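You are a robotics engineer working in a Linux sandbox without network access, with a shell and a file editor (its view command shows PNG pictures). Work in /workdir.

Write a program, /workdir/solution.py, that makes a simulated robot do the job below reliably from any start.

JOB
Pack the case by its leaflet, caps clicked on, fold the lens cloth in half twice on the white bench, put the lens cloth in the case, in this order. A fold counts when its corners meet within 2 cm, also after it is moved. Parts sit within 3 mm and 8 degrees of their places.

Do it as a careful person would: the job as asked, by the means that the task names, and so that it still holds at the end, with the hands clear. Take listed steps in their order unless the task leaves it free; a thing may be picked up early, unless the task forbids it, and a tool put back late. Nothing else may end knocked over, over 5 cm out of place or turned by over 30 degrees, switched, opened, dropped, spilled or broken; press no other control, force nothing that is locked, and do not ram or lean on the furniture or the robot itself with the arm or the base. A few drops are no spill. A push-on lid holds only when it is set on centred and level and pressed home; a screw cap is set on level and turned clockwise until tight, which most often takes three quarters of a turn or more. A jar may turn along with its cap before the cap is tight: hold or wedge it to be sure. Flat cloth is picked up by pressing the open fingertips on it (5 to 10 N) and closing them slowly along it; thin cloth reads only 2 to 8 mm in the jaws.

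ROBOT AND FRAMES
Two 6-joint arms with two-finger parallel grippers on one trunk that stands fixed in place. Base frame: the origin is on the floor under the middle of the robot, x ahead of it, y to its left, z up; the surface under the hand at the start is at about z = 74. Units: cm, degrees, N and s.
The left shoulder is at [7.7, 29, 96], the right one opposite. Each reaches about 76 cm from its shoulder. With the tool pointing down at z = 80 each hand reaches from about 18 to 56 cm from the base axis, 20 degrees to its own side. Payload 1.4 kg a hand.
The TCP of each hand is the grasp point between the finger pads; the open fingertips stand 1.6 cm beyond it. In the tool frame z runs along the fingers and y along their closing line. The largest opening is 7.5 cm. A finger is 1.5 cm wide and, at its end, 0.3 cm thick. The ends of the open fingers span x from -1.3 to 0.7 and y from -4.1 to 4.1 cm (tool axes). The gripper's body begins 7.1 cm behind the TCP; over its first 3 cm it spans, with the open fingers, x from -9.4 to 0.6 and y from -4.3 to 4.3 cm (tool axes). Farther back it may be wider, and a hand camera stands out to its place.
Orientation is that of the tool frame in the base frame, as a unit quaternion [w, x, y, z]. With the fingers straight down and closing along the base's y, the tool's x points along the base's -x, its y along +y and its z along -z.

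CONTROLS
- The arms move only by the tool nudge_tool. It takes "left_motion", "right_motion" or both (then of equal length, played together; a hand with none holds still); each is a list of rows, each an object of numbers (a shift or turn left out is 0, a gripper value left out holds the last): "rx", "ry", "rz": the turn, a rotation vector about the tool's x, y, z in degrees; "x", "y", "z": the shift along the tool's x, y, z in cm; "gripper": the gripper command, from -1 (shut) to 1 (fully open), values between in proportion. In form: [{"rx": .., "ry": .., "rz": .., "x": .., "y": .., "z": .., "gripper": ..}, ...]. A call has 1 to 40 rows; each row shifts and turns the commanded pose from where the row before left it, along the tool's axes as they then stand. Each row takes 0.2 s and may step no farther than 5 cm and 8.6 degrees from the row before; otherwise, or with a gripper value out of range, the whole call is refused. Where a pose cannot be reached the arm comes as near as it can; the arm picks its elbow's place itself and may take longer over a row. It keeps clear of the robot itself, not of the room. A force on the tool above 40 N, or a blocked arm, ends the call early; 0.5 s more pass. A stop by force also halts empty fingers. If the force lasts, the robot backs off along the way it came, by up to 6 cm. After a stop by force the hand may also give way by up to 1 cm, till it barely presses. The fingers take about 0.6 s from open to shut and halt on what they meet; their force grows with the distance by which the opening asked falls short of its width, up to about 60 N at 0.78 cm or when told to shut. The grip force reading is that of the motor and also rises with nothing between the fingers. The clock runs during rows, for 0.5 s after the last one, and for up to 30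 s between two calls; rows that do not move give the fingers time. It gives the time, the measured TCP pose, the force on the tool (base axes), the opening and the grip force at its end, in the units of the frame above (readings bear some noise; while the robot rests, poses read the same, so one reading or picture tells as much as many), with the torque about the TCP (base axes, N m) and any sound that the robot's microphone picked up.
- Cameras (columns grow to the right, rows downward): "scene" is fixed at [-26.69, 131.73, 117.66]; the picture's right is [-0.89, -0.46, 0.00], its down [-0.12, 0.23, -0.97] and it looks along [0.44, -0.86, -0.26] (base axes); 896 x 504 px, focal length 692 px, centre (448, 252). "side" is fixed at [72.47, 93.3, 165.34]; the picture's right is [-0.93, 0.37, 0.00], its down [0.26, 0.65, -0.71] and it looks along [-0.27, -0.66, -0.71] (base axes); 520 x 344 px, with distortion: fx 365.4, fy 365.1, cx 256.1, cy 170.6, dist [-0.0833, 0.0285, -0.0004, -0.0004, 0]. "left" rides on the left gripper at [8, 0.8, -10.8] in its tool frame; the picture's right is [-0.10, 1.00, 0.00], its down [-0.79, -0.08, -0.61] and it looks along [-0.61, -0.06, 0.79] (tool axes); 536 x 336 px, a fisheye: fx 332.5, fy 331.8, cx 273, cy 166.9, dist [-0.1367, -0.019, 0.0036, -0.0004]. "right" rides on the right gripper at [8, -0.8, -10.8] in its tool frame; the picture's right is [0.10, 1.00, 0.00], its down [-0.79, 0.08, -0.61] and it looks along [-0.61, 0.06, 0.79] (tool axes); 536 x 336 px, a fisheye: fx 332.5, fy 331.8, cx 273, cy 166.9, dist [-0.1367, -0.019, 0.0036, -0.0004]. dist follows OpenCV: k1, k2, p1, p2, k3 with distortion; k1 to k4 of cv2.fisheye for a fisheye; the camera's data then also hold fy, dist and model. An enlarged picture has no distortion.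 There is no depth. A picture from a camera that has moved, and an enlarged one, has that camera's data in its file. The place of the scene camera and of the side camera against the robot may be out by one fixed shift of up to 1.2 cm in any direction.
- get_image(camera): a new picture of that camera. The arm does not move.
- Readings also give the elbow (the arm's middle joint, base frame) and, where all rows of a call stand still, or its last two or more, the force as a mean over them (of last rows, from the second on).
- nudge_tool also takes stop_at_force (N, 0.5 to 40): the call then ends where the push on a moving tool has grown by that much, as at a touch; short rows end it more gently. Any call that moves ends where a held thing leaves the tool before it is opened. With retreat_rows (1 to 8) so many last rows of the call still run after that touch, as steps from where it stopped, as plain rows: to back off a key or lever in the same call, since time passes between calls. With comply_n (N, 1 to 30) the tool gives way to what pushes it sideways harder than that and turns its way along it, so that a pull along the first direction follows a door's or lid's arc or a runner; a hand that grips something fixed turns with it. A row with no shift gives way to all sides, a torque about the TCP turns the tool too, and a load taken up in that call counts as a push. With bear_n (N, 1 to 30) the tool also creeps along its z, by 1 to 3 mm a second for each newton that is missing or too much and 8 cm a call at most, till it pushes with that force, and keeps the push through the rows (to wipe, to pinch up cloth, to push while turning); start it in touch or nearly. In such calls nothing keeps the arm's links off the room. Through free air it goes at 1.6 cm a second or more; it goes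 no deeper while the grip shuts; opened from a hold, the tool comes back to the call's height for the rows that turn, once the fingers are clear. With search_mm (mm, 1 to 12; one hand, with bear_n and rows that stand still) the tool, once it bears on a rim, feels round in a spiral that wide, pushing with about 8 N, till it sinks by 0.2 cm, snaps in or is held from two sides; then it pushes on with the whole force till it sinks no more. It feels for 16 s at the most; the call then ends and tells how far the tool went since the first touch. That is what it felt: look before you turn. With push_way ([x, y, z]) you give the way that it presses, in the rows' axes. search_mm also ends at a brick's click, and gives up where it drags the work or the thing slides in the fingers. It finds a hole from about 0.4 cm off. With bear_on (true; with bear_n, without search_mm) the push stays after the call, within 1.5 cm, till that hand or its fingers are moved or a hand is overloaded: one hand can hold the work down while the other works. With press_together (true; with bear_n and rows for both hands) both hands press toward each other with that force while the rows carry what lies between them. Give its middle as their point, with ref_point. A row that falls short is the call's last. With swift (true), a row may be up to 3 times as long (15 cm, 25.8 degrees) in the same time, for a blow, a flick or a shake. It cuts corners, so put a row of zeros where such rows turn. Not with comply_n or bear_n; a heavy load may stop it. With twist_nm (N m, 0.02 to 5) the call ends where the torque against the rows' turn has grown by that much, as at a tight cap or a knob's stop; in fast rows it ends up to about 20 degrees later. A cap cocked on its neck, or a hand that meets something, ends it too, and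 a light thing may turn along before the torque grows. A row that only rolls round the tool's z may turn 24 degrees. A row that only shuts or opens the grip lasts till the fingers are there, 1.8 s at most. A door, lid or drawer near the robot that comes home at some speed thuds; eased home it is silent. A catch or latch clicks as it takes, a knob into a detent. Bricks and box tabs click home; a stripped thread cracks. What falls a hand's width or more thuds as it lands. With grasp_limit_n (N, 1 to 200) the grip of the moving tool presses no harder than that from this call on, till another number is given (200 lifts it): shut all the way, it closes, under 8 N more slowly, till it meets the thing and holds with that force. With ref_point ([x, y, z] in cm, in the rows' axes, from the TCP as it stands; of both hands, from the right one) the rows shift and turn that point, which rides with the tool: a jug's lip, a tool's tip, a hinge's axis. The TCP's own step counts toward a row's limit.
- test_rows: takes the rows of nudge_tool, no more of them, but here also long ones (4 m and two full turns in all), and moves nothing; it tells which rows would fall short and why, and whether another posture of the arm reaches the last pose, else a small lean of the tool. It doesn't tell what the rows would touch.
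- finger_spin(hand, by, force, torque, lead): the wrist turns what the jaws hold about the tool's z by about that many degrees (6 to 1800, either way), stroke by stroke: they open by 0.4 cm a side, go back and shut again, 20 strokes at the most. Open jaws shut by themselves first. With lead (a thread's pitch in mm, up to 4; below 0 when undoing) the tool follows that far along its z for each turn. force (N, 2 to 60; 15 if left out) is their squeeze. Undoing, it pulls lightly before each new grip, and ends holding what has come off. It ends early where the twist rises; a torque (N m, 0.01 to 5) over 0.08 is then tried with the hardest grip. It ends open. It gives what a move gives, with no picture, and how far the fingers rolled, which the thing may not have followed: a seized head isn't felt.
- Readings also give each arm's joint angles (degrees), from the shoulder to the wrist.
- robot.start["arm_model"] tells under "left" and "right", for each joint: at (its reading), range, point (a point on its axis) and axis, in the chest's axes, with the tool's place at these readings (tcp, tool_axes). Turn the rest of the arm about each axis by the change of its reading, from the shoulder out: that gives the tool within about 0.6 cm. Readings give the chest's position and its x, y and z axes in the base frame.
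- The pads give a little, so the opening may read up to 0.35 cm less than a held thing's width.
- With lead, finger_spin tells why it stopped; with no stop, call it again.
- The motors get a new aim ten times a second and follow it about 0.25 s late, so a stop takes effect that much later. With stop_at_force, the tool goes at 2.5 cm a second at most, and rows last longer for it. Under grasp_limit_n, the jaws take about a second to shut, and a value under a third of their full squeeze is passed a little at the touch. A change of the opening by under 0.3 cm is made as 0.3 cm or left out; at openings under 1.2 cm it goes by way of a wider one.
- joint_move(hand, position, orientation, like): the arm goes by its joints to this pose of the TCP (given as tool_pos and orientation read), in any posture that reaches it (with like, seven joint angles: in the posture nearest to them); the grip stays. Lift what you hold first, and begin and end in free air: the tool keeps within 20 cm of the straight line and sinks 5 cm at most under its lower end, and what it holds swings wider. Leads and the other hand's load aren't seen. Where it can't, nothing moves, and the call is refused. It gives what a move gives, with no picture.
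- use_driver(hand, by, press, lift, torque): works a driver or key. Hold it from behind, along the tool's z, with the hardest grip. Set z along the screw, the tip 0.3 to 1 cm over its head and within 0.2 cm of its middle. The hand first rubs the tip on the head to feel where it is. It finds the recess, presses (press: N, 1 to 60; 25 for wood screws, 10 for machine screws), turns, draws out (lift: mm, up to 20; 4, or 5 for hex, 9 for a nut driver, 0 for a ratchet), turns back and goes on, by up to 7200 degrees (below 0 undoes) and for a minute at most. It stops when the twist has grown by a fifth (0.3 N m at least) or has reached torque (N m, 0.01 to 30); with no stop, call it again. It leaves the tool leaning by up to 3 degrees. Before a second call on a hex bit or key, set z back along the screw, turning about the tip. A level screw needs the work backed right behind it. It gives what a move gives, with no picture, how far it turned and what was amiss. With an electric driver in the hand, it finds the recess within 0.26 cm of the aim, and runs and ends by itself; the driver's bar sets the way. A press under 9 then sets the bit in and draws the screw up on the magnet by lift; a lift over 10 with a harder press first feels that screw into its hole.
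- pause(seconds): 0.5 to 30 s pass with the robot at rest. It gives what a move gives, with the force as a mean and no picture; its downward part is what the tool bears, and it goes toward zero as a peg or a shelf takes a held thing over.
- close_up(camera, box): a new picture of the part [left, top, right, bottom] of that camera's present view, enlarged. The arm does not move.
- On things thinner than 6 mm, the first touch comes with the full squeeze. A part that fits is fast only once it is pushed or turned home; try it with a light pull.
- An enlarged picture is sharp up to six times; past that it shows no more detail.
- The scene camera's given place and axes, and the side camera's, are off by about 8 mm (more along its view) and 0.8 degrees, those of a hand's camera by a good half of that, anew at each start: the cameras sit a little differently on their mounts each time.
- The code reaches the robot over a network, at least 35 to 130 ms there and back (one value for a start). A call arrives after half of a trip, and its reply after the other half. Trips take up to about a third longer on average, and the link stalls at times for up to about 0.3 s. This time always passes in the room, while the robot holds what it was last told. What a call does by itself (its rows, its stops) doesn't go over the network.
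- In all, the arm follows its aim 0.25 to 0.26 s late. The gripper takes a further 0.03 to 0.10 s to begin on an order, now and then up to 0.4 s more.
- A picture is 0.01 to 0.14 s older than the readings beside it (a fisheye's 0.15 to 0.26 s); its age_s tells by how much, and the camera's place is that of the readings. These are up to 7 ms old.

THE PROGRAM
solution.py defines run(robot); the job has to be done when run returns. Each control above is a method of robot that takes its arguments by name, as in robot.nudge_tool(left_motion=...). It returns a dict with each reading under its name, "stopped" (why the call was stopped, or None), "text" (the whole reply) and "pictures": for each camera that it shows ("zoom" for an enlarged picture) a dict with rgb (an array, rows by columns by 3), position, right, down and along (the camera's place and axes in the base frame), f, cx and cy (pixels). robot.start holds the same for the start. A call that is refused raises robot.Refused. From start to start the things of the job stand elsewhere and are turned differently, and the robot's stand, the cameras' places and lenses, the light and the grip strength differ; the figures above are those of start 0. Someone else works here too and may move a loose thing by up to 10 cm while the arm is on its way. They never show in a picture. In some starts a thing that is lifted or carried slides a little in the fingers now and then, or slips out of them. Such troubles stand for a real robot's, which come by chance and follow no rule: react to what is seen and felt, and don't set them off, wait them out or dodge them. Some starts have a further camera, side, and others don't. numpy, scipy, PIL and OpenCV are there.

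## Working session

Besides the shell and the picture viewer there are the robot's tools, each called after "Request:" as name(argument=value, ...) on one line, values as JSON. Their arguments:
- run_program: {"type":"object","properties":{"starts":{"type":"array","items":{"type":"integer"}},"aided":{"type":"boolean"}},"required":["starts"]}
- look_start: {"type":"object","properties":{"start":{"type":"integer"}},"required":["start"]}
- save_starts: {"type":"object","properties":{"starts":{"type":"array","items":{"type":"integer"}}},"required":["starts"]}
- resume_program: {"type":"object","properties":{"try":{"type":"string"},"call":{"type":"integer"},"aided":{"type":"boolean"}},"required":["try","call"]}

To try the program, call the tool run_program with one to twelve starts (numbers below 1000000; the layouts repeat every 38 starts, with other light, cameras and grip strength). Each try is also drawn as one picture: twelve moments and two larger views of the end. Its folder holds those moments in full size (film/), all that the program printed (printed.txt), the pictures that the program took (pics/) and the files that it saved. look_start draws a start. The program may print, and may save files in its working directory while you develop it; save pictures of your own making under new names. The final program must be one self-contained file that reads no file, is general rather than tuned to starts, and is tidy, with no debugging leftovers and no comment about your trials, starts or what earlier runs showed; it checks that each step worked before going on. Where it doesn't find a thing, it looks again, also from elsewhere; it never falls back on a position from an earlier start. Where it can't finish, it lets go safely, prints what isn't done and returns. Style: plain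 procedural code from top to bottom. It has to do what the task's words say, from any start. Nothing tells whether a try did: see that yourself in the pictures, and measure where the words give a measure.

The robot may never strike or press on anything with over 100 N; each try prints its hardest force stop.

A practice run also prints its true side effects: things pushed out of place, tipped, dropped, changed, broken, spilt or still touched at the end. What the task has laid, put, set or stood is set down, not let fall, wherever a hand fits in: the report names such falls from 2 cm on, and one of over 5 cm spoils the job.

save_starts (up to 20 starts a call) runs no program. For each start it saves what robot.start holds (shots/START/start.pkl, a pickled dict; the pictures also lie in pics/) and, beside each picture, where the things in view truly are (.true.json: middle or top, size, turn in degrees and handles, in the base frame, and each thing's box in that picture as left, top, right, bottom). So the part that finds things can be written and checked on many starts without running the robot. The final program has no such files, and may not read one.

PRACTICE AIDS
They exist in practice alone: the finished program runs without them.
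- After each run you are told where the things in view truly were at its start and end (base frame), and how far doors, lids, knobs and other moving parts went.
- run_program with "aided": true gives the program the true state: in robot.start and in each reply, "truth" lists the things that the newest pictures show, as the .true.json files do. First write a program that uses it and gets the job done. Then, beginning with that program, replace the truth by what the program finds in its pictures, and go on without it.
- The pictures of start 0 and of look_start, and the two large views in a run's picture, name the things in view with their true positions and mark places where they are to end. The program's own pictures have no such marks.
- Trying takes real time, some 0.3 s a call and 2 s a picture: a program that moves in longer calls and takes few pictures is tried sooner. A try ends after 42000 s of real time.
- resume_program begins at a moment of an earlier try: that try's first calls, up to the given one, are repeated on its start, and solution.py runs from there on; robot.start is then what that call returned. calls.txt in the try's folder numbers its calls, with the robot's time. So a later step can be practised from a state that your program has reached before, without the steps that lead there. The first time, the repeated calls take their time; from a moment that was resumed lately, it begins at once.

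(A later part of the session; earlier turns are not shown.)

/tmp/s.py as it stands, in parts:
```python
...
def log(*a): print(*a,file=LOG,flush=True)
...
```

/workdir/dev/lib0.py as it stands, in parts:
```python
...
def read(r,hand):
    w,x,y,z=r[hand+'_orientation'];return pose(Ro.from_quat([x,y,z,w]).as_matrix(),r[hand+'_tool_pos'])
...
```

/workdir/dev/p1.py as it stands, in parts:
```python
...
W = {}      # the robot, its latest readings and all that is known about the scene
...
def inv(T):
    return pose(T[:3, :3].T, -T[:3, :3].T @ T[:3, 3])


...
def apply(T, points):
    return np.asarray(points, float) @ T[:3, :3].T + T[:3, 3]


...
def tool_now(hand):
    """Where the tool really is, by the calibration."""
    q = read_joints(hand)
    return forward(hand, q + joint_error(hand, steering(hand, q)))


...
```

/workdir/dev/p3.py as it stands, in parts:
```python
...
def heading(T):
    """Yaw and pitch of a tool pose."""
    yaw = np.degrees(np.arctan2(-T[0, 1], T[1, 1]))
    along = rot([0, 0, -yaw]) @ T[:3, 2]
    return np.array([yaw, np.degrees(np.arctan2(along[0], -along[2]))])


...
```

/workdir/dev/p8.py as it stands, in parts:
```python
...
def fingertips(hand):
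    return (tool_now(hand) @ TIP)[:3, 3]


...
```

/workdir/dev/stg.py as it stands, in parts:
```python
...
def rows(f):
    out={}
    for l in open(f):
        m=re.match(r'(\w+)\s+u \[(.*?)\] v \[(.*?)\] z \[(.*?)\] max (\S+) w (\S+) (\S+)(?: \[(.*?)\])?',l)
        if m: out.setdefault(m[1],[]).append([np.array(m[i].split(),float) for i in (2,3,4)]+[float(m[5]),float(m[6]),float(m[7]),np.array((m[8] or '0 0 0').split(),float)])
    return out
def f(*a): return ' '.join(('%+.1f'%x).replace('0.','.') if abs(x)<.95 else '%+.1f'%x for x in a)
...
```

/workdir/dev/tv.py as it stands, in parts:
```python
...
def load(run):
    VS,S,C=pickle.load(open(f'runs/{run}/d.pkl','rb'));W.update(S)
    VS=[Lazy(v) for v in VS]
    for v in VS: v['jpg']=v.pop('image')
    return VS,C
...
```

```bash
cd /workdir/dev; python3 - <<'E'
import stg,glob,numpy as np
for d in sorted(glob.glob('/workdir/runs/132_*')):
    R=stg.rows(d+'/log.txt');s=d[-4:]
    b=R['strip'][0][0]
    for t,k in (('shut2',0),('lifted2',0),('free2',0),('borne2',0),('stroked2',0)):
        u=R[t][k][0];s+=' |%s %s tip %.1f'%(t[:3],stg.f(*(u-b)[[0,3]]),R[t][k][6][0])
    print(s)
exec(open('/workdir/dev/tv.py').read().split("if __name__")[0])
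VS,C=load('132_start5291')
for i in range(180,191):
    if C[i] and 'right_joint angles' in C[i]:
        W['reply']=C[i];T=tool_now('right');print(i,heading(T),fingertips('right'),apply(inv(T),[43.8,-10,82.2]),apply(inv(T),[43.8,-10,80]))
print(W['scene']['cleaner'][:3,3])
E
grep -A12 "^lifted2" ../runs/132_start5315/log.txt | grep "  !" | cut -c1-220; grep -B3 -A3 "0.61 0.47" ../runs/132_start5315/log.txt | cut -c1-250;  grep "cost\|leans" ../runs/132_start5291/log.txt | tail -8
```

```text
5286 |shu -.3 -.1 tip 2.5 |lif -.3 -.1 tip 3.1 |fre -.4 -.1 tip 1.6 |bor -.4 -.1 tip 3.7 |str -1.3 -1.0 tip 1.3
5291 |shu -.5 -.5 tip 3.1 |lif -.5 -.5 tip 3.7 |fre -.5 -.5 tip 2.5 |bor -.5 -.5 tip 4.5 |str -.3 -.3 tip 2.1
5293 |shu -.3 -.3 tip 3.5 |lif -.3 -.3 tip 4.1 |fre -.3 -.3 tip 2.6 |bor -.3 -.3 tip 4.9 |str +.2 +.2 tip 2.6
5298 |shu -.4 -.3 tip 2.8 |lif -.5 -.3 tip 3.4 |fre -.5 -.3 tip 2.1 |bor -.5 -.3 tip 4.2 |str -.3 -.2 tip 1.5
5304 |shu -.3 -.2 tip 3.6 |lif -.3 -.2 tip 4.3 |fre -.3 -.2 tip 2.8 |bor -.3 -.2 tip 5.1 |str -2.9 -2.0 tip 2.7
5308 |shu -.2 -.2 tip 3.4 |lif -.2 -.2 tip 3.6 |fre -.2 -.2 tip 2.9 |bor -.2 -.2 tip 4.7 |str -.2 -.1 tip 2.3
5310 |shu -.2 -.2 tip 3.1 |lif -.2 -.2 tip 3.8 |fre -.2 -.2 tip 2.2 |bor -.2 -.2 tip 4.6 |str +.1 +.1 tip 1.9
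5312 |shu -.5 -.4 tip 3.2 |lif -.4 -.4 tip 3.7 |fre -.5 -.5 tip 2.3 |bor -.5 -.5 tip 4.4 |str -.2 -.2 tip 1.8
5313 |shu -.4 -.4 tip 4.1 |lif -.5 -.4 tip 4.6 |fre -.5 -.4 tip 3.5 |bor -.4 -.4 tip 5.4 |str -.3 -.1 tip 2.8
5315 |shu -.2 -.2 tip 3.4 |lif -.2 -.2 tip 4.1 |fre -.2 -.2 tip 2.8 |bor -.2 -.2 tip 4.8 |str +.1 +.1 tip 2.4
5316 |shu -.1 +.0 tip 3.4 |lif -.1 -.1 tip 4.1 |fre -.1 -.1 tip 2.8 |bor -.1 -.1 tip 4.9 |str +.2 +.2 tip 2.3
5319 |shu -.5 -.2 tip 2.5 |lif -.5 -.2 tip 3.1 |fre -.5 -.2 tip 1.6 |bor -.5 -.2 tip 3.8 |str -.3 +.0 tip 1.0
182 [88.93 34.62] [43.42  5.93 76.42] [ 10.52  -0.64 -12.21] [ 11.77  -0.65 -10.39]
185 [101.73  39.59] [46.37  5.74 75.6 ] [  7.98   5.73 -12.96] [  9.38   5.72 -11.27]
188 [54.98 36.22] [46.78  6.05 74.73] [  7.65  -4.5  -14.33] [  8.87  -5.1  -12.6 ]
189 [56.43 36.42] [46.86  5.93 74.67] [  7.73  -4.12 -14.32] [  8.97  -4.68 -12.59]
190 [56.47 36.45] [46.85  5.97 74.7 ] [  7.75  -4.15 -14.32] [  8.99  -4.71 -12.59]
[ 43.74 -10.03  74.  ]
   ! 176 stopped in row 1 (left hand): the held thing left the tool; the commanded pose is now the measured one stopped in row 1 (left hand): the held thing left the tool; the commanded pose is now the measured one
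   ! 177 stopped (left hand): the held thing left the tool; the commanded pose is now the measured one stopped (left hand): the held thing left the tool; the commanded pose is now the measured one
   ! 178 stopped (left hand): the held thing left the tool; the commanded pose is now the measured one stopped (left hand): the held thing left the tool; the commanded pose is now the measured one
   ! 179 stopped in row 1 (left hand): the held thing left the tool; the commanded pose is now the measured one stopped in row 1 (left hand): the held thing left the tool; the commanded pose is now the measured one
   ! 180 stopped (left hand): the held thing left the tool; the commanded pose is now the measured one stopped (left hand): the held thing left the tool; the commanded pose is now the measured one
   ! 181 stopped (left hand): the held thing left the tool; the commanded pose is now the measured one stopped (left hand): the held thing left the tool; the commanded pose is now the measured one
   ! 182 stopped in row 2 (left hand): the held thing left the tool; the commanded pose is now the measured one stopped in row 2 (left hand): the held thing left the tool; the commanded pose is now the measured one
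   ! 184 stopped (left hand): the held thing left the tool; the commanded pose is now the measured one stopped (left hand): the held thing left the tool; the commanded pose is now the measured one
   ! 185 stopped in row 2 (left hand): the held thing left the tool; the commanded pose is now the measured one stopped in row 2 (left hand): the held thing left the tool; the commanded pose is now the measured one
   ! 187 stopped (left hand): the held thing left the tool; the commanded pose is now the measured one stopped (left hand): the held thing left the tool; the commanded pose is now the measured one
shut2   u [27.6  2.5  3.  27.3] v [ 0.2 -0.4 -0.3 -0.2] z [0.2 0.5 0.1 0.1] max 25.1 w 0.42 0.47 [ 3.1 -2.7 -0.1] 168
   ! 169 stopped in row 4 (left hand): the held thing left the tool; the commanded pose is now the measured one stopped in row 4 (left hand): the held thing left the tool; the commanded pose is now the measured one
aim behind 0.0 0.0
lifted2 u [27.7  3.   3.5 27.3] v [ 0.2 -0.5 -0.4 -0.2] z [0.2 3.2 2.7 0.1] max 24.9 w 0.61 0.47 [ 3.5 -2.7  2.7] 173
   ! 176 stopped in row 1 (left hand): the held thing left the tool; the commanded pose is now the measured one stopped in row 1 (left hand): the held thing left the tool; the commanded pose is now the measured one
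   ! 177 stopped (left hand): the held thing left the tool; the commanded pose is now the measured one stopped (left hand): the held thing left the tool; the commanded pose is now the measured one
   ! 178 stopped (left hand): the held thing left the tool; the commanded pose is now the measured one stopped (left hand): the held thing left the tool; the commanded pose is now the measured one
cost fold the strip 0.3
cost look at the cloth 0.7
cost look at the cloth 0.9
aim leans [ 0. 35.  0.] [ 0. 40.  0.]
cost fold the strip 0.3
cost look at the cloth 0.7
cost look at the cloth 0.9
aim leans [ 0. 35.  0.] [ 0. 40.  0.]
```

```bash
cd /workdir/dev; ls; cat v.py; cat p8.py
```

```text
an1.py
an2.py
an3.py
b.sh
b2.py
bak1
bak2
bay.py
bc.py
bc2.py
bk.py
bk2.py
c0.py
cal.pkl
cl.py
cn.py
cr.py
cx.py
dbg.py
de.py
dp.py
dup.py
e.py
e1.py
e2.py
e3.py
e4.py
e5.py
ed.py
ex.py
f1.pkl
f1.py
f1b.pkl
f1q.py
f1r.py
f1s.py
f2.py
f3.py
f4.py
fa.py
fb.py
feas.py
feas2.py
fin.py
final_v1.py
final_v2.py
final_v3.py
final_v4.py
final_v5.py
fl.py
fl2.py
fn.py
fs.py
g1.py
g2.py
gp.py
hg.py
hg2.py
hg3.py
hg4.py
hg5.py
hh.py
hi.py
k1.py
la.py
last.py
last.sh
lay.py
laymont.py
lb.py
lf.py
lg.py
lib0.py
log.txt
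lv.py
ly.py
ly2.py
ly3.py
mc.py
mc2.py
mk.sh
mm.py
mock.py
mont.py
ms.py
mv.py
mv2.py
nip.py
off.py
old1
opt.py
p1.py
p2.py
p3.py
p3_v13.py
p4.py
p5.py
p6.py
p6_v29.py
p7.py
p7_v4.py
p7_v5.py
p7_v6.py
p8.py
p8_old.py
p8_sfold.py
p8_v10.py
p8_v11.py
p8_v12.py
p8_v13.py
p8_v14.py
p8_v15.py
p8_v16.py
p8_v17.py
p8_v18.py
p8_v19.py
p8_v2.py
p8_v20.py
p8_v21.py
p8_v22.py
p8_v23.py
p8_v24.py
p8_v25.py
p8_v26.py
p8_v27.py
p8_v28.py
p8_v29.py
p8_v3.py
p8_v4.py
p8_v5.py
p8_v6.py
p8_v7.py
p8_v8.py
p8_v9.py
p9.py
p9_v29.py
pa.py
pf.py
pg.py
ph.py
pk.py
pk0.pkl
pk1.pkl
pk2.py
pl.py
pn.py
pr.py
ps.py
pv.py
pv2.py
pw.py
pz.py
queue.txt
r1.py
r2.py
rc.py
rg.py
rim.py
rr.py
rt.py
rx.py
sa.py
sb.py
sc.py
sc10.py
sc2.py
sc9.py
sd.py
se.py
sf.py
sg.py
sh.py
sh2.py
sh3.py
sight.pkl
sight2.pkl
sk.py
sl.py
sp.py
sq
stg.py
stops.py
su.py
summ.py
sv.py
sv2.py
sv3.py
sw.py
sw2.py
t1.py
t10.py
t11.py
t12.py
t13.py
t14.py
t15.py
t16.py
t17.py
t18.py
t19.py
t2.py
t20.py
t21.py
t22.py
t23.py
t24.py
t25.py
t26.py
t27.py
t28.py
t29.py
t3.py
t30.py
t31.py
t32.py
t33.py
t34.py
t35.py
t36.py
t4.py
t40.py
t41.py
t42.py
t5.py
t50.py
t51.py
t52.py
t53.py
t6.py
t60.py
t61.py
t62.py
t63.py
t64.py
t7.py
t70.py
t71.py
t72.py
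t73.py
t74.py
t75.py
t76.py
t8.py
t80.py
t81.py
t82.py
t83.py
t9.py
t90.py
t91.py
t92.py
tl.py
tr.py
tv.py
un.py
un2.py
v.py
v1.py
v2.py
v3.py
va2.py
var.py
vis0.py
vv.py
vw.py
wt.py
x1.py
x10.py
x11.py
x12.py
x13.py
x14.py
x15.py
x16.py
x17.py
x18.py
x19.py
x2.py
x20.py
x21.py
x22.py
x23.py
x24.py
x25.py
x26.py
x27.py
x28.py
x29.py
x3.py
x30.py
x31.py
x32.py
x4.py
x40.py
x41.py
x5.py
x50.py
x51.py
x52.py
x6.py
x60.py
x7.py
x8.py
x9.py
y0.py
y1.py
y2.py
y3.py
y4.py
z1.py
z10.py
z11.py
z2.py
z3.py
z4.py
z5.py
z6.py
z7.py
z8.py
z9.py
za.py
zb.py
zc.py
zd.py
ze.py
zf.py
zm.py
zs
zv.py
zz.py
VAR={5286: {'MISS': 1}, 5293: {'MISS': 1}, 5304: {'MISS': 1}, 5310: {'MISS': 1}, 5313: {'MISS': 1}, 5316: {'MISS': 1}}
# ---------------------------------------------------------------- handling the cloth

TIP = shift(.7, 0, 1.6)     # the corner of the fingertips that meets the bench
LEANS = np.array([(turn, pitch, roll) for turn in range(-36, 37, 12) for pitch in (-15, -5, 5, 15, 25, 35, 40, 45)
                  for roll in range(-45, 61, 15)], float)
UPRIGHT = LEANS[(LEANS[:, 2] == 0) & (LEANS[:, 1] > 0)]
# First fold: how far from the cloth's side and past its middle each hand pinches, and its roll in laying down.
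INSET, PAST, ROLL = {'left': .65, 'right': 1.2}, {'left': .25, 'right': -.1}, {'left': 15, 'right': 45}
SKEW = {'left': -2, 'right': -5}        # degrees by which these pinches are turned, against a shear between the halves
GIRTH = np.array([8, 8, 8, 8, 6, 5, 4.5, 4.5, 4.5, 4.5])    # radii of an arm, from the shoulder to the hand
LOOSE, SQUARE, STRICT = (25, 50, 45), (16, 50, 45), (10, 30, 12)       # leeways of a lean
EMPTY = .03                 # shut fingers that read less than this hold nothing
TWO_PLY = .1                # and with less than this they do not hold a whole fold
SNUG = .36                  # the opening that holds a doubled hem without crushing it
WAD = .7                    # fingers that stay wider than this hold a crumpled one
NO_WAY = 50                 # the cost of what cannot be done
# Ways of the fingertips: distance to the side on which the cloth comes to lie, and height.
HOVER = np.array([(0, 0), (0, 7)])
LAY = np.array([(20, 14.5), (19, 12.2), (14, 10.3), (9, 7), (5, 3.5), (0, 1.2)])
SWING = .8                  # degrees by which the line of the hands turns for each cm of laying down
PULLS = (13, 17, 21)        # how far the strip may be drawn in as its near end is lifted
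DRIFT = 1.5                 # how far its far end tends to stray to the left meanwhile
HEM = np.array([2.35, .1])  # how far a scooped corner comes to lie beyond the fingertips, ahead and to the left
EDGE = {'left': 2.9, 'right': 1.1}      # how far from the strip's sides the hands scoop


def leaning(points, yaw, leans):
    """Tool poses with the fingertips at the points, for each lean (turn, pitch and roll) from the yaw."""
    turn, pitch, roll = np.reshape(leans, (-1, 3)).T
    R = Rotation.from_euler('ZXY', np.c_[yaw + turn, roll, 180 - pitch], degrees=True).as_matrix()
    poses = np.tile(np.eye(4), np.shape(points)[:-1] + (len(R), 1, 1))
    poses[..., :3, :3], poses[..., :3, 3] = R, np.asarray(points)[..., None, :] - R @ TIP[:3, 3]
    return poses


def axes_of(line):
    """The directions ahead and to the left, for a line that runs from right to left."""
    return direction(line + np.array([-90, 0]))


def way_points(places, line, way):
    """The points of a way that ends at each of the places, coming from the left of the line."""
    xy = np.reshape(places, (-1, 1, 2)) + way[:, :1] * direction(line + 90)
    return np.dstack([xy, np.broadcast_to(BENCH + way[:, 1], xy.shape[:2])])


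def lean_costs(hand, points, yaw, leans, liked=(0, 15, 0), fence=(0, np.inf), leeway=LOOSE):
    """What each lean costs at each point; much if out of reach, in the way of things, or beyond the fence.

    The fence keeps the hands apart. It is given by its bearing and its distance from the fingertips.
    """
    hull = few_hand_points(5) - TIP[:3, 3]
    cloud = hull[hull[:, 2] < -3] @ leaning(np.zeros(3), yaw, leans)[:, :3, :3].transpose(0, 2, 1)
    room = joint_room(hand, leaning(points, yaw, leans))
    free = (room > -8) & ((cloud[..., :2] @ direction(fence[0])).max(1) < fence[1])
    index = np.nonzero(free)
    cloud = points[index[:-1]][:, None] + cloud[index[-1]]
    free[index] = (on_map(W['floor'], cloud) < cloud[..., 2] - 1).all(1)
    return (3 * np.exp(-np.maximum(room, -8) / 3) + NO_WAY * (room < 0) + 9 * NO_WAY * ~free
            + (((leans - liked) / leeway) ** 2).sum(1))


def line_ends(middles, line, span):
    """Place, yaw and fence of each hand on a line: far apart both face along it, close together they face each other."""
    left, right = (middles + s * span / 2 * direction(line) for s in (1, -1))
    if span > 20:
        return {'right': (right, line, (line, 7.5)), 'left': (left, line, (line + 180, span - 9))}
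    return {'right': (right, line, (line, 3.5)), 'left': (left, line + 180, (line + 180, 2.4))}


def skeleton(hand, poses):
    """Middles of balls, with the radii in GIRTH, that fill the arm at each of the poses."""
    q = np.radians(joints_for(hand, poses))
    out = np.c_[direction(-SIDE[hand] * np.degrees(q[:, 0])), np.zeros(len(q))]
    angles = np.c_[q[:, 1], q[:, 1] + q[:, 2] - np.pi / 2, q[:, 1] + q[:, 2]][:, [0, 0, 0, 1, 2, 2, 2, 2], None]
    links = np.array([8.8, 8.8, 8.8, 6, 6.1, 6.1, 6.1, 6.1])[:, None] * (np.sin(angles) * out[:, None] + np.cos(angles) * [0, 0, 1])
    arm = [6, 30 * SIDE[hand], 96] + 2 * out[:, None] + np.cumsum(links, 1)
    return np.hstack([arm, placed_points(poses, np.array([(-4.4, 0, -16.6), (-4.4, 0, -11)]))])


def lean_pair(point, line, span, liked, leeway=LOOSE):
    """The cost and the poses of the best leans for both hands around a point, with the arms clear of each other."""
    costs, poses, balls = [], [], []
    for hand, (place, yaw, fence) in line_ends(point[:2], line, span).items():
        cost = lean_costs(hand, np.r_[place, point[2]][None], yaw, LEANS, liked[hand], fence, leeway)[0]
        good = cost.argsort()[:60]
        costs.append(cost[good])
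        poses.append(leaning(np.r_[place, point[2]], yaw, LEANS[good]))
        balls.append(skeleton(hand, poses[-1]))
    gaps = (norm(balls[0][:, None, :, None] - balls[1][:, None]) - GIRTH[:, None] - GIRTH).min((2, 3))
    cost = costs[0][:, None] + costs[1] + np.exp(np.minimum(4 - gaps, 6))
    i, j = np.unravel_index(cost.argmin(), cost.shape)
    note(('gap', gaps[i, j]))
    return cost[i, j], {'right': poses[0][i], 'left': poses[1][j]}


def both_cost(middles, line, span, way):
    """For each middle the cost of having both hands upright on the line, at the heights of the way."""
    return sum(lean_costs(hand, way_points(places, line, way), yaw, UPRIGHT, fence=fence, leeway=SQUARE).mean(1).min(-1)
               for hand, (places, yaw, fence) in line_ends(middles, line, span).items())


def lay_cost(end, line, span):
    """The cost of drawing the hanging cloth down till the fingertips are around the end."""
    liked, way = {hand: (0, 20, ROLL[hand]) for hand in SIDE}, LAY[[0, 3, -1]]
    return np.mean([lean_pair(point, line + SWING * aside, span, liked, LOOSE if aside else STRICT)[0]
                    for point, aside in zip(way_points(end, line, way)[0], way[:, 0])])


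def flip_costs(middles, line, width, length, pull):
    """For each middle of a strip, the cost of laying its near end on its far end."""
    ahead, span = direction(line - 90), width - sum(EDGE.values())
    starts = middles - (length / 2 - 3) * ahead
    room = (middles - pull * ahead)[:, 0] - abs(ahead[1]) * width / 2 - W['front']
    return (both_cost(starts - ahead, line, span, HOVER) + both_cost(starts - (pull - 8) * ahead, line, span, np.array([(0, 13)]))
            + both_cost(starts + (length - 1 - pull) * ahead, line, span, HOVER) + room / 15 + NO_WAY * (room < 2) + (pull - 13) / 2)


def free_places(line, width, length, step=2.0):
    """Middles at which such a rectangle lies on the bench, clear of all things."""
    middles = grid_points(np.arange(W['front'] + 6, 62, step), np.arange(-40, 40, step))[:, :2]
    ground = spots((middles[:, None], line, width, length), *grid_points(*[np.linspace(-1, 1, 15)] * 2).T[:2])
    return middles[((on_map(W['floor'], ground) == BENCH) & (ground[..., 0] > W['front'])).all(1)]


def cheapest(options, what):
    """The rest of the option whose first entry, its cost, is the lowest."""
    best = min(options, key=lambda option: option[0], default=[np.inf])
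    note(('cost', what, round(best[0], 1)))
    if best[0] > NO_WAY / 3:
        raise Trouble('there is no way to ' + what)
    return best[1:]


def fingertips(hand):
    return (tool_now(hand) @ TIP)[:3, 3]


def gather(hands, widths, steps=np.zeros(3)):
    """Closes the fingers through the widths while each hand's command is shifted by the steps.

    A fold that slips between the fingers stops the robot; then the rest is sent anew.
    """
    steps = np.broadcast_to(steps, (len(widths), 3))
    angles = {hand: np.array([joints_for(hand, shift(*step) @ W['command'][hand]) for step in steps]) for hand in hands}
    rows = np.arange(len(widths))
    for _ in range(4):
        if send({hand: q[rows] for hand, q in angles.items()}, widths[rows]):
            break
        done = abs(widths - max(map(opening, hands))).argmin()
        rows = np.r_[done, done:len(widths)]


def bear_down(hand, force):
    for _ in range(3):
        height = fingertips(hand)[2]
        if press(hand, TIP, force) and height - fingertips(hand)[2] < .6:
            break


def land(hand, down, width, force):
    """Presses the open fingertips on the cloth at the pose."""
    glide(hand, shift(z=.8) @ down, 1.5, width)
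    settle(hand, shift(z=.8) @ down, within=(.15, .15, .4, .7, .7, 3))
    glide(hand, shift(z=-.2) @ down, .4)
    bear_down(hand, force)


def pucker(hands, width, sweep=(0, 0)):
    """Nearly closes the fingers along the cloth on which they press, then eases the press, or cloth would jam under them.

    With a sweep the hands move that way meanwhile, so that the finger on that side stays where it is.
    """
    W['squeeze'].update(dict.fromkeys(hands, 200))
    widths = np.arange(width, 1.25, -.35 if any(sweep) else -.2)
    gather(hands, widths, np.c_[np.outer((width - widths) / 2 + 1.3, sweep), (widths - width) / 20])
    for hand in hands:
        press(hand, TIP, 1.5)


def pinch(hands, width, rise=0):
    """Pinches up the cloth on which the fingers press, rising before they shut; gives the hands that have not got it."""
    pucker(hands, width)
    if rise:
        lift(hands, rise)
    gather(hands, np.zeros(2))
    for hand in hands:
        press(hand, TIP, 0)
    return [hand for hand in hands if opening(hand) < EMPTY]


def scoop(downs, inward, width, tilt):
    """Gathers all layers at an edge of the cloth: one finger sweeps in over the bench while the other stays on the cloth.

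    The hands lean onto the sweeping finger by the tilt.
    """
    for hand, down in downs.items():
        tip = (down @ TIP)[:3, 3]
        land(hand, pose(rot(tilt * np.r_[inward[1], -inward[0], 0]), tip) @ shift(*-tip) @ down, width, 6)
    note('landed2')
    pucker(downs, width, inward)
    widths = np.array([1.02, .69, SNUG, SNUG])
    if not follow({hand: [shift(*k * inward, -.1) @ tool_now(hand) for k in (.3, .55, .75, .75)] for hand in downs}, widths):
        gather(downs, widths[2:])
    for hand in downs:
        press(hand, TIP, 0)


def glide_all(ends):
    follow(paths_to({hand: tool_now(hand) for hand in ends}, ends, 1))


def lift(hands, height):
    glide_all({hand: shift(z=height) @ tool_now(hand) for hand in hands})


def unpinch(hands, width, height=6):
    """Opens the fingers and lifts them off."""
    widths = np.minimum(np.arange(1.3, width + 1, .6), width)
    follow({hand: [tool_now(hand)] * len(widths) for hand in hands}, widths)
    lift(hands, height)


def slide(piece, goal, goal_line):
    """Draws the cloth over the bench under both fingertips, till its middle lies at the goal."""
    middle, line, width, length = piece
    steps = np.linspace(0, 1, 3 + int(max(norm(goal - middle), abs(goal_line - line) / 3) / 1.5))
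    frames = np.array([pose(rot([0, 0, line - 90 + k * (goal_line - line)]), [*(middle + k * (goal - middle)), BENCH])
                       for k in steps])
    options = []
    for x, y, _ in grid_points(np.array([-1, 0, 1]) * (length / 2 - 5), np.array([-1, 0, 1]) * (width / 2 - 5.5)):
        way = apply(frames[-1], [x, y, 0]) - apply(frames[0], [x, y, 0])
        lead = unit(way) @ (apply(frames[0], [x, y, 0]) - frames[0][:3, 3])
        for hand in SIDE:
            for yaw in range(-180, 180, 30):
                for pitch in (5, 20, 35):
                    poses = frames @ tool([x, y, 0], yaw, pitch) @ inv(TIP)
                    room, cloud = joint_room(hand, poses).min(), placed_points(poses, few_hand_points(6))
                    if room > 2 and (on_map(W['floor'], cloud) < cloud[..., 2] + 1).all():
                        options.append((-norm(way) - lead + pitch / 10 + 20 / room, hand, poses))
    hand, poses = cheapest(options, 'slide the cloth into reach')
< truncated lines 574-646 >
...d))]
    moved = np.mean(moves or [np.zeros(2)], 0)
    outward = (moved @ out if edge is None else -edge) - INSET[hand]
    return shift(*side - place + (moved @ ahead + PAST[hand]) * ahead + outward * out) @ down


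def move_line(point, line, span, liked, leeway=LOOSE, width=None):
    """Brings the fingertips of both hands together onto a line around a point; with a width they open on the way."""
    for _ in range(3):
        left, right = fingertips('left'), fingertips('right')
        start, start_line, ways = (left + right) / 2, bearing(left - right), {hand: [tool_now(hand)] for hand in SIDE}
        for k in np.linspace(0, 1, 2 + int(max(norm(point - start) / 6, abs(line - start_line) / 15)))[1:]:
            poses = lean_pair(start + k * (point - start), start_line + k * (line - start_line), span, liked, leeway)[1]
            for hand, way in paths_to({hand: way[-1] for hand, way in ways.items()}, poses, .4 if width else 1.5, 4).items():
                ways[hand] += way
        widths = width and np.minimum(opening('left') + .7 * np.arange(2, len(ways['left']) + 1), width)
        done = follow({hand: way[1:] for hand, way in ways.items()}, widths)
        if min(map(opening, SIDE)) < EMPTY:
            raise Trouble('the cloth slipped from the fingers')
        if done:
            return poses
    raise Trouble('the hands met something')


def plan_strip(piece):
    """Where the fingertips end the first fold, and on what line, so that both hands reach the strip for the second."""
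    middle, line, width, length = piece
    span, options = width - sum(INSET.values()), []
    for margin in (1.7, .8):
        W['floor'] = floor_map(margin)
        for goal_line in range(-20, 31, 10):
            middles, left = free_places(goal_line, width + 2 * margin, length / 2 + 3, 1.5), direction(goal_line + 90)
            ends = middles - (length / 4 - 2.3) * left
            cost = np.min([np.mean([flip_costs(middles + astray * left, goal_line + 90, length / 2, width, pull)
                                    for astray in (0, 1.5 * margin)], 0) for pull in PULLS], 0) + norm(middles - middle) / 100
            for i in (cost + both_cost(ends, goal_line, span, LAY[-1:]) / 10).argsort()[:12]:
                options.append(((cost[i] + lay_cost(ends[i], goal_line, span)) / 5 + abs(goal_line) / 500, ends[i], goal_line))
        if any(option[0] < 3 for option in options):
            break
    return cheapest(options, 'lay down the folded cloth')


def fold_first(piece):
    """Lifts the cloth by both ends of its midline, so that the halves hang together, and draws it down as a strip."""
    middle, line, width, length = piece
    goal, goal_line = plan_strip(piece)
    W['floor'] = floor_map(.8)
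    leans, downs = {}, {}
    park('left')
    for hand, (place, yaw, fence) in line_ends(middle, line, width - sum(INSET.values())).items():
        leans[hand] = upright_lean(hand, place, yaw + SKEW[hand], fence)
        downs[hand] = aim_between(hand, leaning(np.r_[place, BENCH], yaw + SKEW[hand], leans[hand])[0], piece)
    # The shear grows with the reach; a slant of the crease makes up for that.
    downs['left'] = shift(*(middle[0] - 47) / 55 * direction(line - 90), 0) @ downs['left']
    note(('fold', goal, goal_line, *leans.values()))
    empty = list(downs)
    for gape, least in (4.2, TWO_PLY), (4.6, TWO_PLY), (5.2, EMPTY):
        for hand in empty:
            land(hand, downs[hand], gape, 8)
        pinch(empty, gape, .6)
        lift(empty, 1.5)
        empty = [hand for hand in SIDE if opening(hand) < least]
        if not empty:
            break
        note(('aim', 'again', empty))
        lift(empty, 2)
    else:
        raise Trouble('the hands did not get the cloth')
    note('pinched')
    left, right = fingertips('left'), fingertips('right')
    span, rolled = norm(left - right) - .3, {hand: (0, leans[hand][1], ROLL[hand]) for hand in SIDE}
    lift(SIDE, 2)
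    move_line((left + right) / 2 + [0, 0, 15.5], bearing(left - right), span, leans)
    for k, point in enumerate(way_points(goal, goal_line, LAY)[0]):
        move_line(point, goal_line + SWING * LAY[k, 0], span, *((leans,) if k < 1 else (rolled,) if k < 4 else (rolled, STRICT)))
    unpinch(SIDE, 3.5)
    note('rel')
    park_both()
    return goal + (length / 4 - 2.3) * direction(goal_line + 90), goal_line + 90, length / 2, width


def scoop_end(piece, tilt):
    """Scoops up both layers of the strip's near end. Gives the leans, and how far from the side the left hand holds.

    If a layer stays behind, the end is laid back and stroked flat.
    """
    _, line, width, _ = piece
    axes, leans, downs = axes_of(line), {}, {}
    ends = line_ends(spots(piece, -1, 0) + [.85, (EDGE['right'] - EDGE['left']) / 2] @ axes, line, width - sum(EDGE.values()))
    corners = {hand: spots(piece, -1, side) for hand, side in SIDE.items()}
    park('left')
    for hand, (place, yaw, fence) in ends.items():
        leans[hand] = upright_lean(hand, place, yaw, fence)
        downs[hand] = leaning(np.r_[place, BENCH], yaw, leans[hand])[0]
        seen = see_corner(view_from_above(hand, downs[hand], [corners[hand]]), corners[hand], line + 90 - 45 * SIDE[hand])
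        note(('aim', hand, corners[hand], seen))
        if seen is not None:
            corners[hand], downs[hand] = seen, shift(*seen - corners[hand]) @ downs[hand]
    note(('aim', 'leans', *leans.values()))
    scoop(downs, axes[0], 5.9, tilt)
    note('shut2')
    inset, holds = (corners['left'] - fingertips('left')[:2]) @ axes[1], {hand: tool_now(hand) for hand in SIDE}
    glide_all({hand: shift(*.7 * axes[0], 4) @ T for hand, T in holds.items()})
    left_behind = [cloth_share(look(hand), fingertips(hand) - [*1.2 * axes[0], 3.1], .6) for hand in SIDE]
    note(('aim', 'behind', *np.round(left_behind, 2)))
    note('lifted2')
    if max(left_behind) > .15 or opening('left') > WAD:
        glide_all({hand: shift(*-.5 * axes[0], .5) @ T for hand, T in holds.items()})
        smooth_hem(holds, -axes, 1.5)
        raise Trouble('the hands did not get both layers of the cloth')
    return leans, inset


def brush(hand, end, way):
    """Brushes the top layer of the cloth along the way, up to the next; the fingertips come down slantwise to the end pose."""
    for _ in range(2):
        glide(hand, shift(*-way, 3) @ end, 1.5, 1.2)
        settle(hand, shift(*-way, 1.3) @ end, within=(.3, .3, .25, 2, 2, 3))
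        glide(hand, end, .4)
        glide(hand, shift(z=3) @ end, 1)


def smooth_hem(laid, axes, back):
    """Lets go of the rolled hem and unrolls it: one finger holds the cloth, that far back, while the other opens over the hem.

    Gives the point at which the left hand pressed.
    """
    unpinch(laid, 2, 1.5)
    follow({hand: [shift(z=z) @ tool_now(hand) for z in (.7, 1.4, 2.3, 3.5)] for hand in laid}, 3.5)
    note('free2')
    skim, places = rot(-4 * np.r_[axes[1], 0]), {}
    for hand, T in laid.items():
        place = places[hand] = np.r_[(T @ TIP)[:2, 3] - back * axes[0], BENCH]
        down = pose(skim @ tool(place, *heading(T))[:3, :3], place) @ inv(TIP)
        glide(hand, shift(z=5) @ down, 1.5, 1.2)
        land(hand, down, 1.2, 4)
    note('borne2')
    pressed, widths = np.r_[places['left'][:2], fingertips('left')[2]], np.arange(1.6, 7.3, .4)
    gather(laid, widths, np.outer((widths - 1.2) / 2 + 1, skim[:, :2] @ axes[0]))
    lift(laid, 7)
    note('stroked2')
    return pressed


def see_far_end(far, line, width, pivot):
    """The loose corner at the far end of the half-lifted strip and that end's line; the strip swings about the pivot."""
    across = (width + 1.5) * direction(line)        # the bulge of the crease makes the strip look wider
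    left, right = see_corner(look('left'), far, line - 45), see_corner(look('right'), far - across, line - 135, height=1.2)
    note(('aim', 'far', far, line, left, right, None if right is None else right + across))
    if left is not None and right is not None:
        return left, line + np.clip(bearing(left - right) - line, -5, 5)
    seen = left if left is not None else far if right is None else right + across
    return seen, line + bearing(seen - pivot) - bearing(far - pivot)


def fold_second(piece, tilt):
    """Lays the strip's near end on its far end, coming straight along it so that the fold is square, and strokes it flat."""
    middle, line, width, length = piece
    pull = cheapest([(flip_costs(middle[None], line, width, length, pull)[0] / 5, pull) for pull in PULLS], 'fold the strip')[0]
    leans, inset = scoop_end(piece, tilt)
    start, across = (fingertips('left') + fingertips('right'))[:2] / 2, (fingertips('left') - fingertips('right'))[:2]
    span = norm(across) - .2
    for along, z in (6.1 - pull, 13), (9.1 - pull, 10.5):
        move_line(np.r_[start + along * direction(line - 90), BENCH + z], bearing(across), span, leans)
    note('way2')
    far, pivot = spots(piece, 1, 1) + [[-pull, DRIFT], [-pull - 20, DRIFT]] @ axes_of(line)
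    first_line = far_line = line
    for along, z in (-7, 7), (-5, 5), (-2.5, 2.7), (0, 1.8), (0, .8):
        end = far + ([along, -inset - span / 2] - HEM) @ axes_of(line)
        poses = move_line(np.r_[end, BENCH + z], line, span, leans, STRICT)
        if z > 1:
            far, far_line = see_far_end(far, far_line, width, pivot)
            line = first_line + np.clip(far_line - first_line, -7, 7) / 2
    for hand, T in poses.items():
        settle(hand, T @ TIP, TIP, (.15, .15, .3, 4, 4, 8), 4)
    note(('aim', 'far', far, line, round(inset, 1)))
    note('laid2')
    ahead, pressed = direction(line - 90), smooth_hem(poses, axes_of(line), 3)
    brush('left', tool(pressed + [*.5 * ahead, 0], *heading(poses['left'])) @ inv(TIP), 5 * ahead)
    lift(['left'], 4)
    note('rel2')
    park('right')
    W['active'] = 'left'
    return far - [length / 4, width / 2] @ axes_of(line), line, width, length / 2


# ---------------------------------------------------------------- bringing the folded cloth into the case

NIP = 1.8       # how far from the closed corner the fingertips pinch
GAPE = 4.8      # how wide they open for it
TRAIL = 10.0    # how far behind the fingertips lies the point about which the dragged cloth turns
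LANE = -21.0    # the x, in the case's frame, along which it passes the case


def drag_way(place, course, reach):
    """Points of the fingertips and courses that draw the cloth along the front of the case and slantwise into the bay.

    The cloth's middle is reach behind the fingertips.
    """
    case = W['scene']['case']
    slant = direction(45)
    pivot = apply(inv(case), np.r_[place - TRAIL * direction(course), BENCH])[:2]
    stations = [(LANE, min(pivot[1] - 8, CASE_HALF[1] + 12)), BAY_MIDDLE + LANE * slant / slant[0],
                BAY_MIDDLE - (TRAIL - reach + .8) * slant]
    stations = stations[2 if pivot[1] - pivot[0] < BAY_MIDDLE[1] + 4 else 1 if pivot[1] < CASE_HALF[1] + 14 else 0:]
    pivots, courses = [pivot], [course - bearing(case[:, 0])]
    for station in stations:
        turn = (bearing(station - pivots[-1]) - courses[-1] + 180) % 360 - 180
        swing, run = 1 + int(abs(turn) / 9), 1 + int(norm(station - pivots[-1]) / 2)
        pivots += [pivots[-1]] * swing + list(np.linspace(pivots[-1], station, run + 1)[1:])
        courses += list(courses[-1] + turn * np.minimum(np.arange(1, swing + run + 1) / swing, 1))
    xy = np.array(pivots) + TRAIL * direction(np.array(courses))
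    outside = (abs(xy) - CASE_HALF).max(1)
    heights = np.interp(outside, [4, 8], [CASE_RIM + 1.5, 1.6])
    return apply(case, np.c_[xy, heights]), np.array(courses) + bearing(case[:, 0])


def plan_drag(points, courses):
    """The hand, its pose for the pinch and its poses along as much of the way as is best done with one hold."""
    holds = []
    for hand in SIDE:
        for flip in (0, 180):
            along = np.array([lean_costs(hand, p[None], c + flip, LEANS, (0, 20, 0))[0] for p, c in zip(points, courses)])
            take = np.array([lean_costs(hand, way_points(p[:2], 0, HOVER), c + flip, UPRIGHT, (0, 20, 0))[0].mean(0)
                             for p, c in zip(points, courses)]) + (UPRIGHT[:, 0] / 12) ** 2 + 9 * (points[:, 2:] > BENCH + 2)
            holds.append((hand, flip, along, take))
    rest = np.zeros(len(points))
    for i in range(len(points) - 2, -1, -1):
        options = [(2 + take[i].min() + np.maximum.accumulate(along[i:].min(1))[1:] + rest[i + 1:], hand, flip, along, take)
                   for hand, flip, along, take in holds]
        cost, hand, flip, along, take = min(options, key=lambda option: option[0].min())
        rest[i] = cost.min()
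    cheapest([(rest[0] - 4,)], 'bring the cloth to the case')
    poses = [leaning(p, c + flip, LEANS[k])[0] for p, c, k in zip(points[:cost.argmin() + 2], courses, along.argmin(1))]
    return hand, leaning(np.r_[points[0, :2], BENCH], courses[0] + flip, UPRIGHT[take[0].argmin()])[0], poses


def drag(hand, down, poses):
    """Pinches the cloth at the pose down and draws it through the poses, as far as it stays in the fingers."""
    land(hand, down, GAPE, 5)
    if pinch([hand], GAPE):
        return
    note('nipped')
    way = sum((path_to(A, B, 1.5, 5) for A, B in zip([tool_now(hand)] + poses, poses)), [])
    for i in range(0, len(way), 12):
        if not follow({hand: way[i:i + 12]}) or opening(hand) < EMPTY:
            return
        note('dragged')
    glide(hand, shift(z=BENCH + 1.2 - fingertips(hand)[2]) @ tool_now(hand), .6)


def stow(piece, course):
    """Draws the folded cloth by its closed corner, which points along the course, till it is seen in the bay."""
    for _ in range(7):
        middle, line, width, length = piece
        reach = np.hypot(width, length) / 2 - NIP
        place = middle + reach * direction(course)
        points, courses = drag_way(place, course, reach)
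        hand, down, poses = plan_drag(points, courses)
        note(('drag', hand, place, course, heading(down), len(poses), len(points)))
        use(hand)
        travel(hand, shift(z=7) @ down, 6)
        corner = place + NIP * direction(course)
        seen = see_corner(look(hand), corner, course, 4, .7)
        drag(hand, down if seen is None else shift(*seen - corner) @ down, poses[1:])
        course = courses[norm(points[:, :2] - fingertips(hand)[:2]).argmin()]
        piece = fingertips(hand)[:2] - reach * direction(course), course + 45, width, length
        unpinch([hand], 4.5)
        note('left')
        piece = rectangle(see_cloth(hand, piece), course + 45)
        course = piece[1] - 45
        note(('aim', 'bay', apply(inv(W['scene']['case']), [*piece[0], BENCH])[:2] - BAY_MIDDLE, piece[1:]))
        if max(piece[2:]) > 1.5 * max(width, length):
            raise Trouble('the cloth has come unfolded')
        if (abs(apply(inv(W['scene']['case']), [*piece[0], BENCH])[:2] - BAY_MIDDLE) < 3).all():
            return
    raise Trouble('the cloth does not get into the bay')
```

```bash
cd /workdir/dev; cat p9.py; cat fin.py; cat b.sh
```

```text
# ---------------------------------------------------------------- the job

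def let_cloth_go():
    """Lowers what the hands hold of the cloth, lets go and gets the hands out of the way."""
    holding = [hand for hand in SIDE if opening(hand) < 1.2]
    if holding:
        follow(paths_to({hand: tool_now(hand) for hand in holding},
                        {hand: shift(z=on_map(W['floor'], fingertips(hand)) + 1.5 - fingertips(hand)[2]) @ tool_now(hand)
                         for hand in holding}, 1))
        unpinch(holding, 4)
    back_off()
    park_both()


def fold_cloth():
    """Folds the cloth twice, looking at its outline before and after each step. Gives the packet's rectangle."""
    piece = rectangle(W['cloth']) if len(W['cloth']) else (apply(W['scene']['case'], [-8, 35, 0])[:2], 90, 40, 40)
    piece, slides, scoops = rectangle(see_cloth('left', piece)), 0, 0
    side = (piece[2] + piece[3]) / 2
    for _ in range(12):
        try:
            if min(piece[2:]) > .75 * side:
                slides += 1
                if slides > 4 or not bring_near(piece, .8 * slides):
                    note(('stage', 'FLAT', piece))
                    piece = fold_first(piece)
            elif piece[3] > .75 * side:
                note(('stage', 'STRIP', piece))
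                scoops += 1
                piece = fold_second(piece, np.clip(2 * scoops, 4, 8))
            elif piece[2] < .75 * side:
                note(('stage', 'PACKET', piece))
                return piece
        except Trouble:
            note(('trouble',))
            let_cloth_go()
        piece = rectangle(see_cloth('left', piece), piece[1])
    raise Trouble('the cloth does not get folded')


def run(robot):
    W.update({'robot': robot, 'reply': robot.start, 'heard': '', 'active': None, 'command': {}, 'open view': {},
              'scene': {}, 'lost': {}, 'missed': [], 'clicked': set(), 'adrift': set(),
              'whites': {hand: [] for hand in SIDE}})
    for key, value in (('offset', np.zeros(6)), ('drift', np.zeros(3)), ('mount', np.eye(4)), ('sag', np.zeros(6)),
                       ('squeeze', 200)):
        W[key] = dict.fromkeys(SIDE, value)
    to_do = ['packing the case', 'folding the cloth', 'putting the cloth in the case']
    try:
        views = survey()
        W['front'], W['cloth'] = find_front(views), cloth_outline(views)[0]
        pack_case()
        to_do.pop(0)
        note(('stage', 'PACKED', None))
        W['floor'] = floor_map(1.5)
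        packet = fold_cloth()
        to_do.pop(0)
        stow(packet, packet[1] + 135)
        to_do.pop(0)
        park(W['active'])
    except Trouble as trouble:
        note(('trouble',))
        print('Not done: %s, as %s.' % (', '.join(to_do) or 'parking the hand', trouble))
        with contextlib.suppress(Trouble):
            let_cloth_go() if 'floor' in W else back_off()
"""builds the final solution.py"""
import re,py_compile
t=''.join(open(f'/workdir/dev/p{i}.py').read().strip('\n')+'\n\n\n' for i in range(1,10)).rstrip('\n')+'\n'
t=''.join(l for l in t.splitlines(True) if not re.search(r'\bnote\(',l))
open('/workdir/solution.py','w').write(t);py_compile.compile('/workdir/solution.py',doraise=True)
print(t.count('\n'),'lines; longest',max(map(len,t.split('\n'))))
#!/bin/bash
cd /workdir/dev; ./mk.sh p1.py p2.py p3.py p4.py p5.py p6.py p7.py p8.py p9.py dbg.py cx.py rx.py y0.py y4.py z1.py "$@"
```

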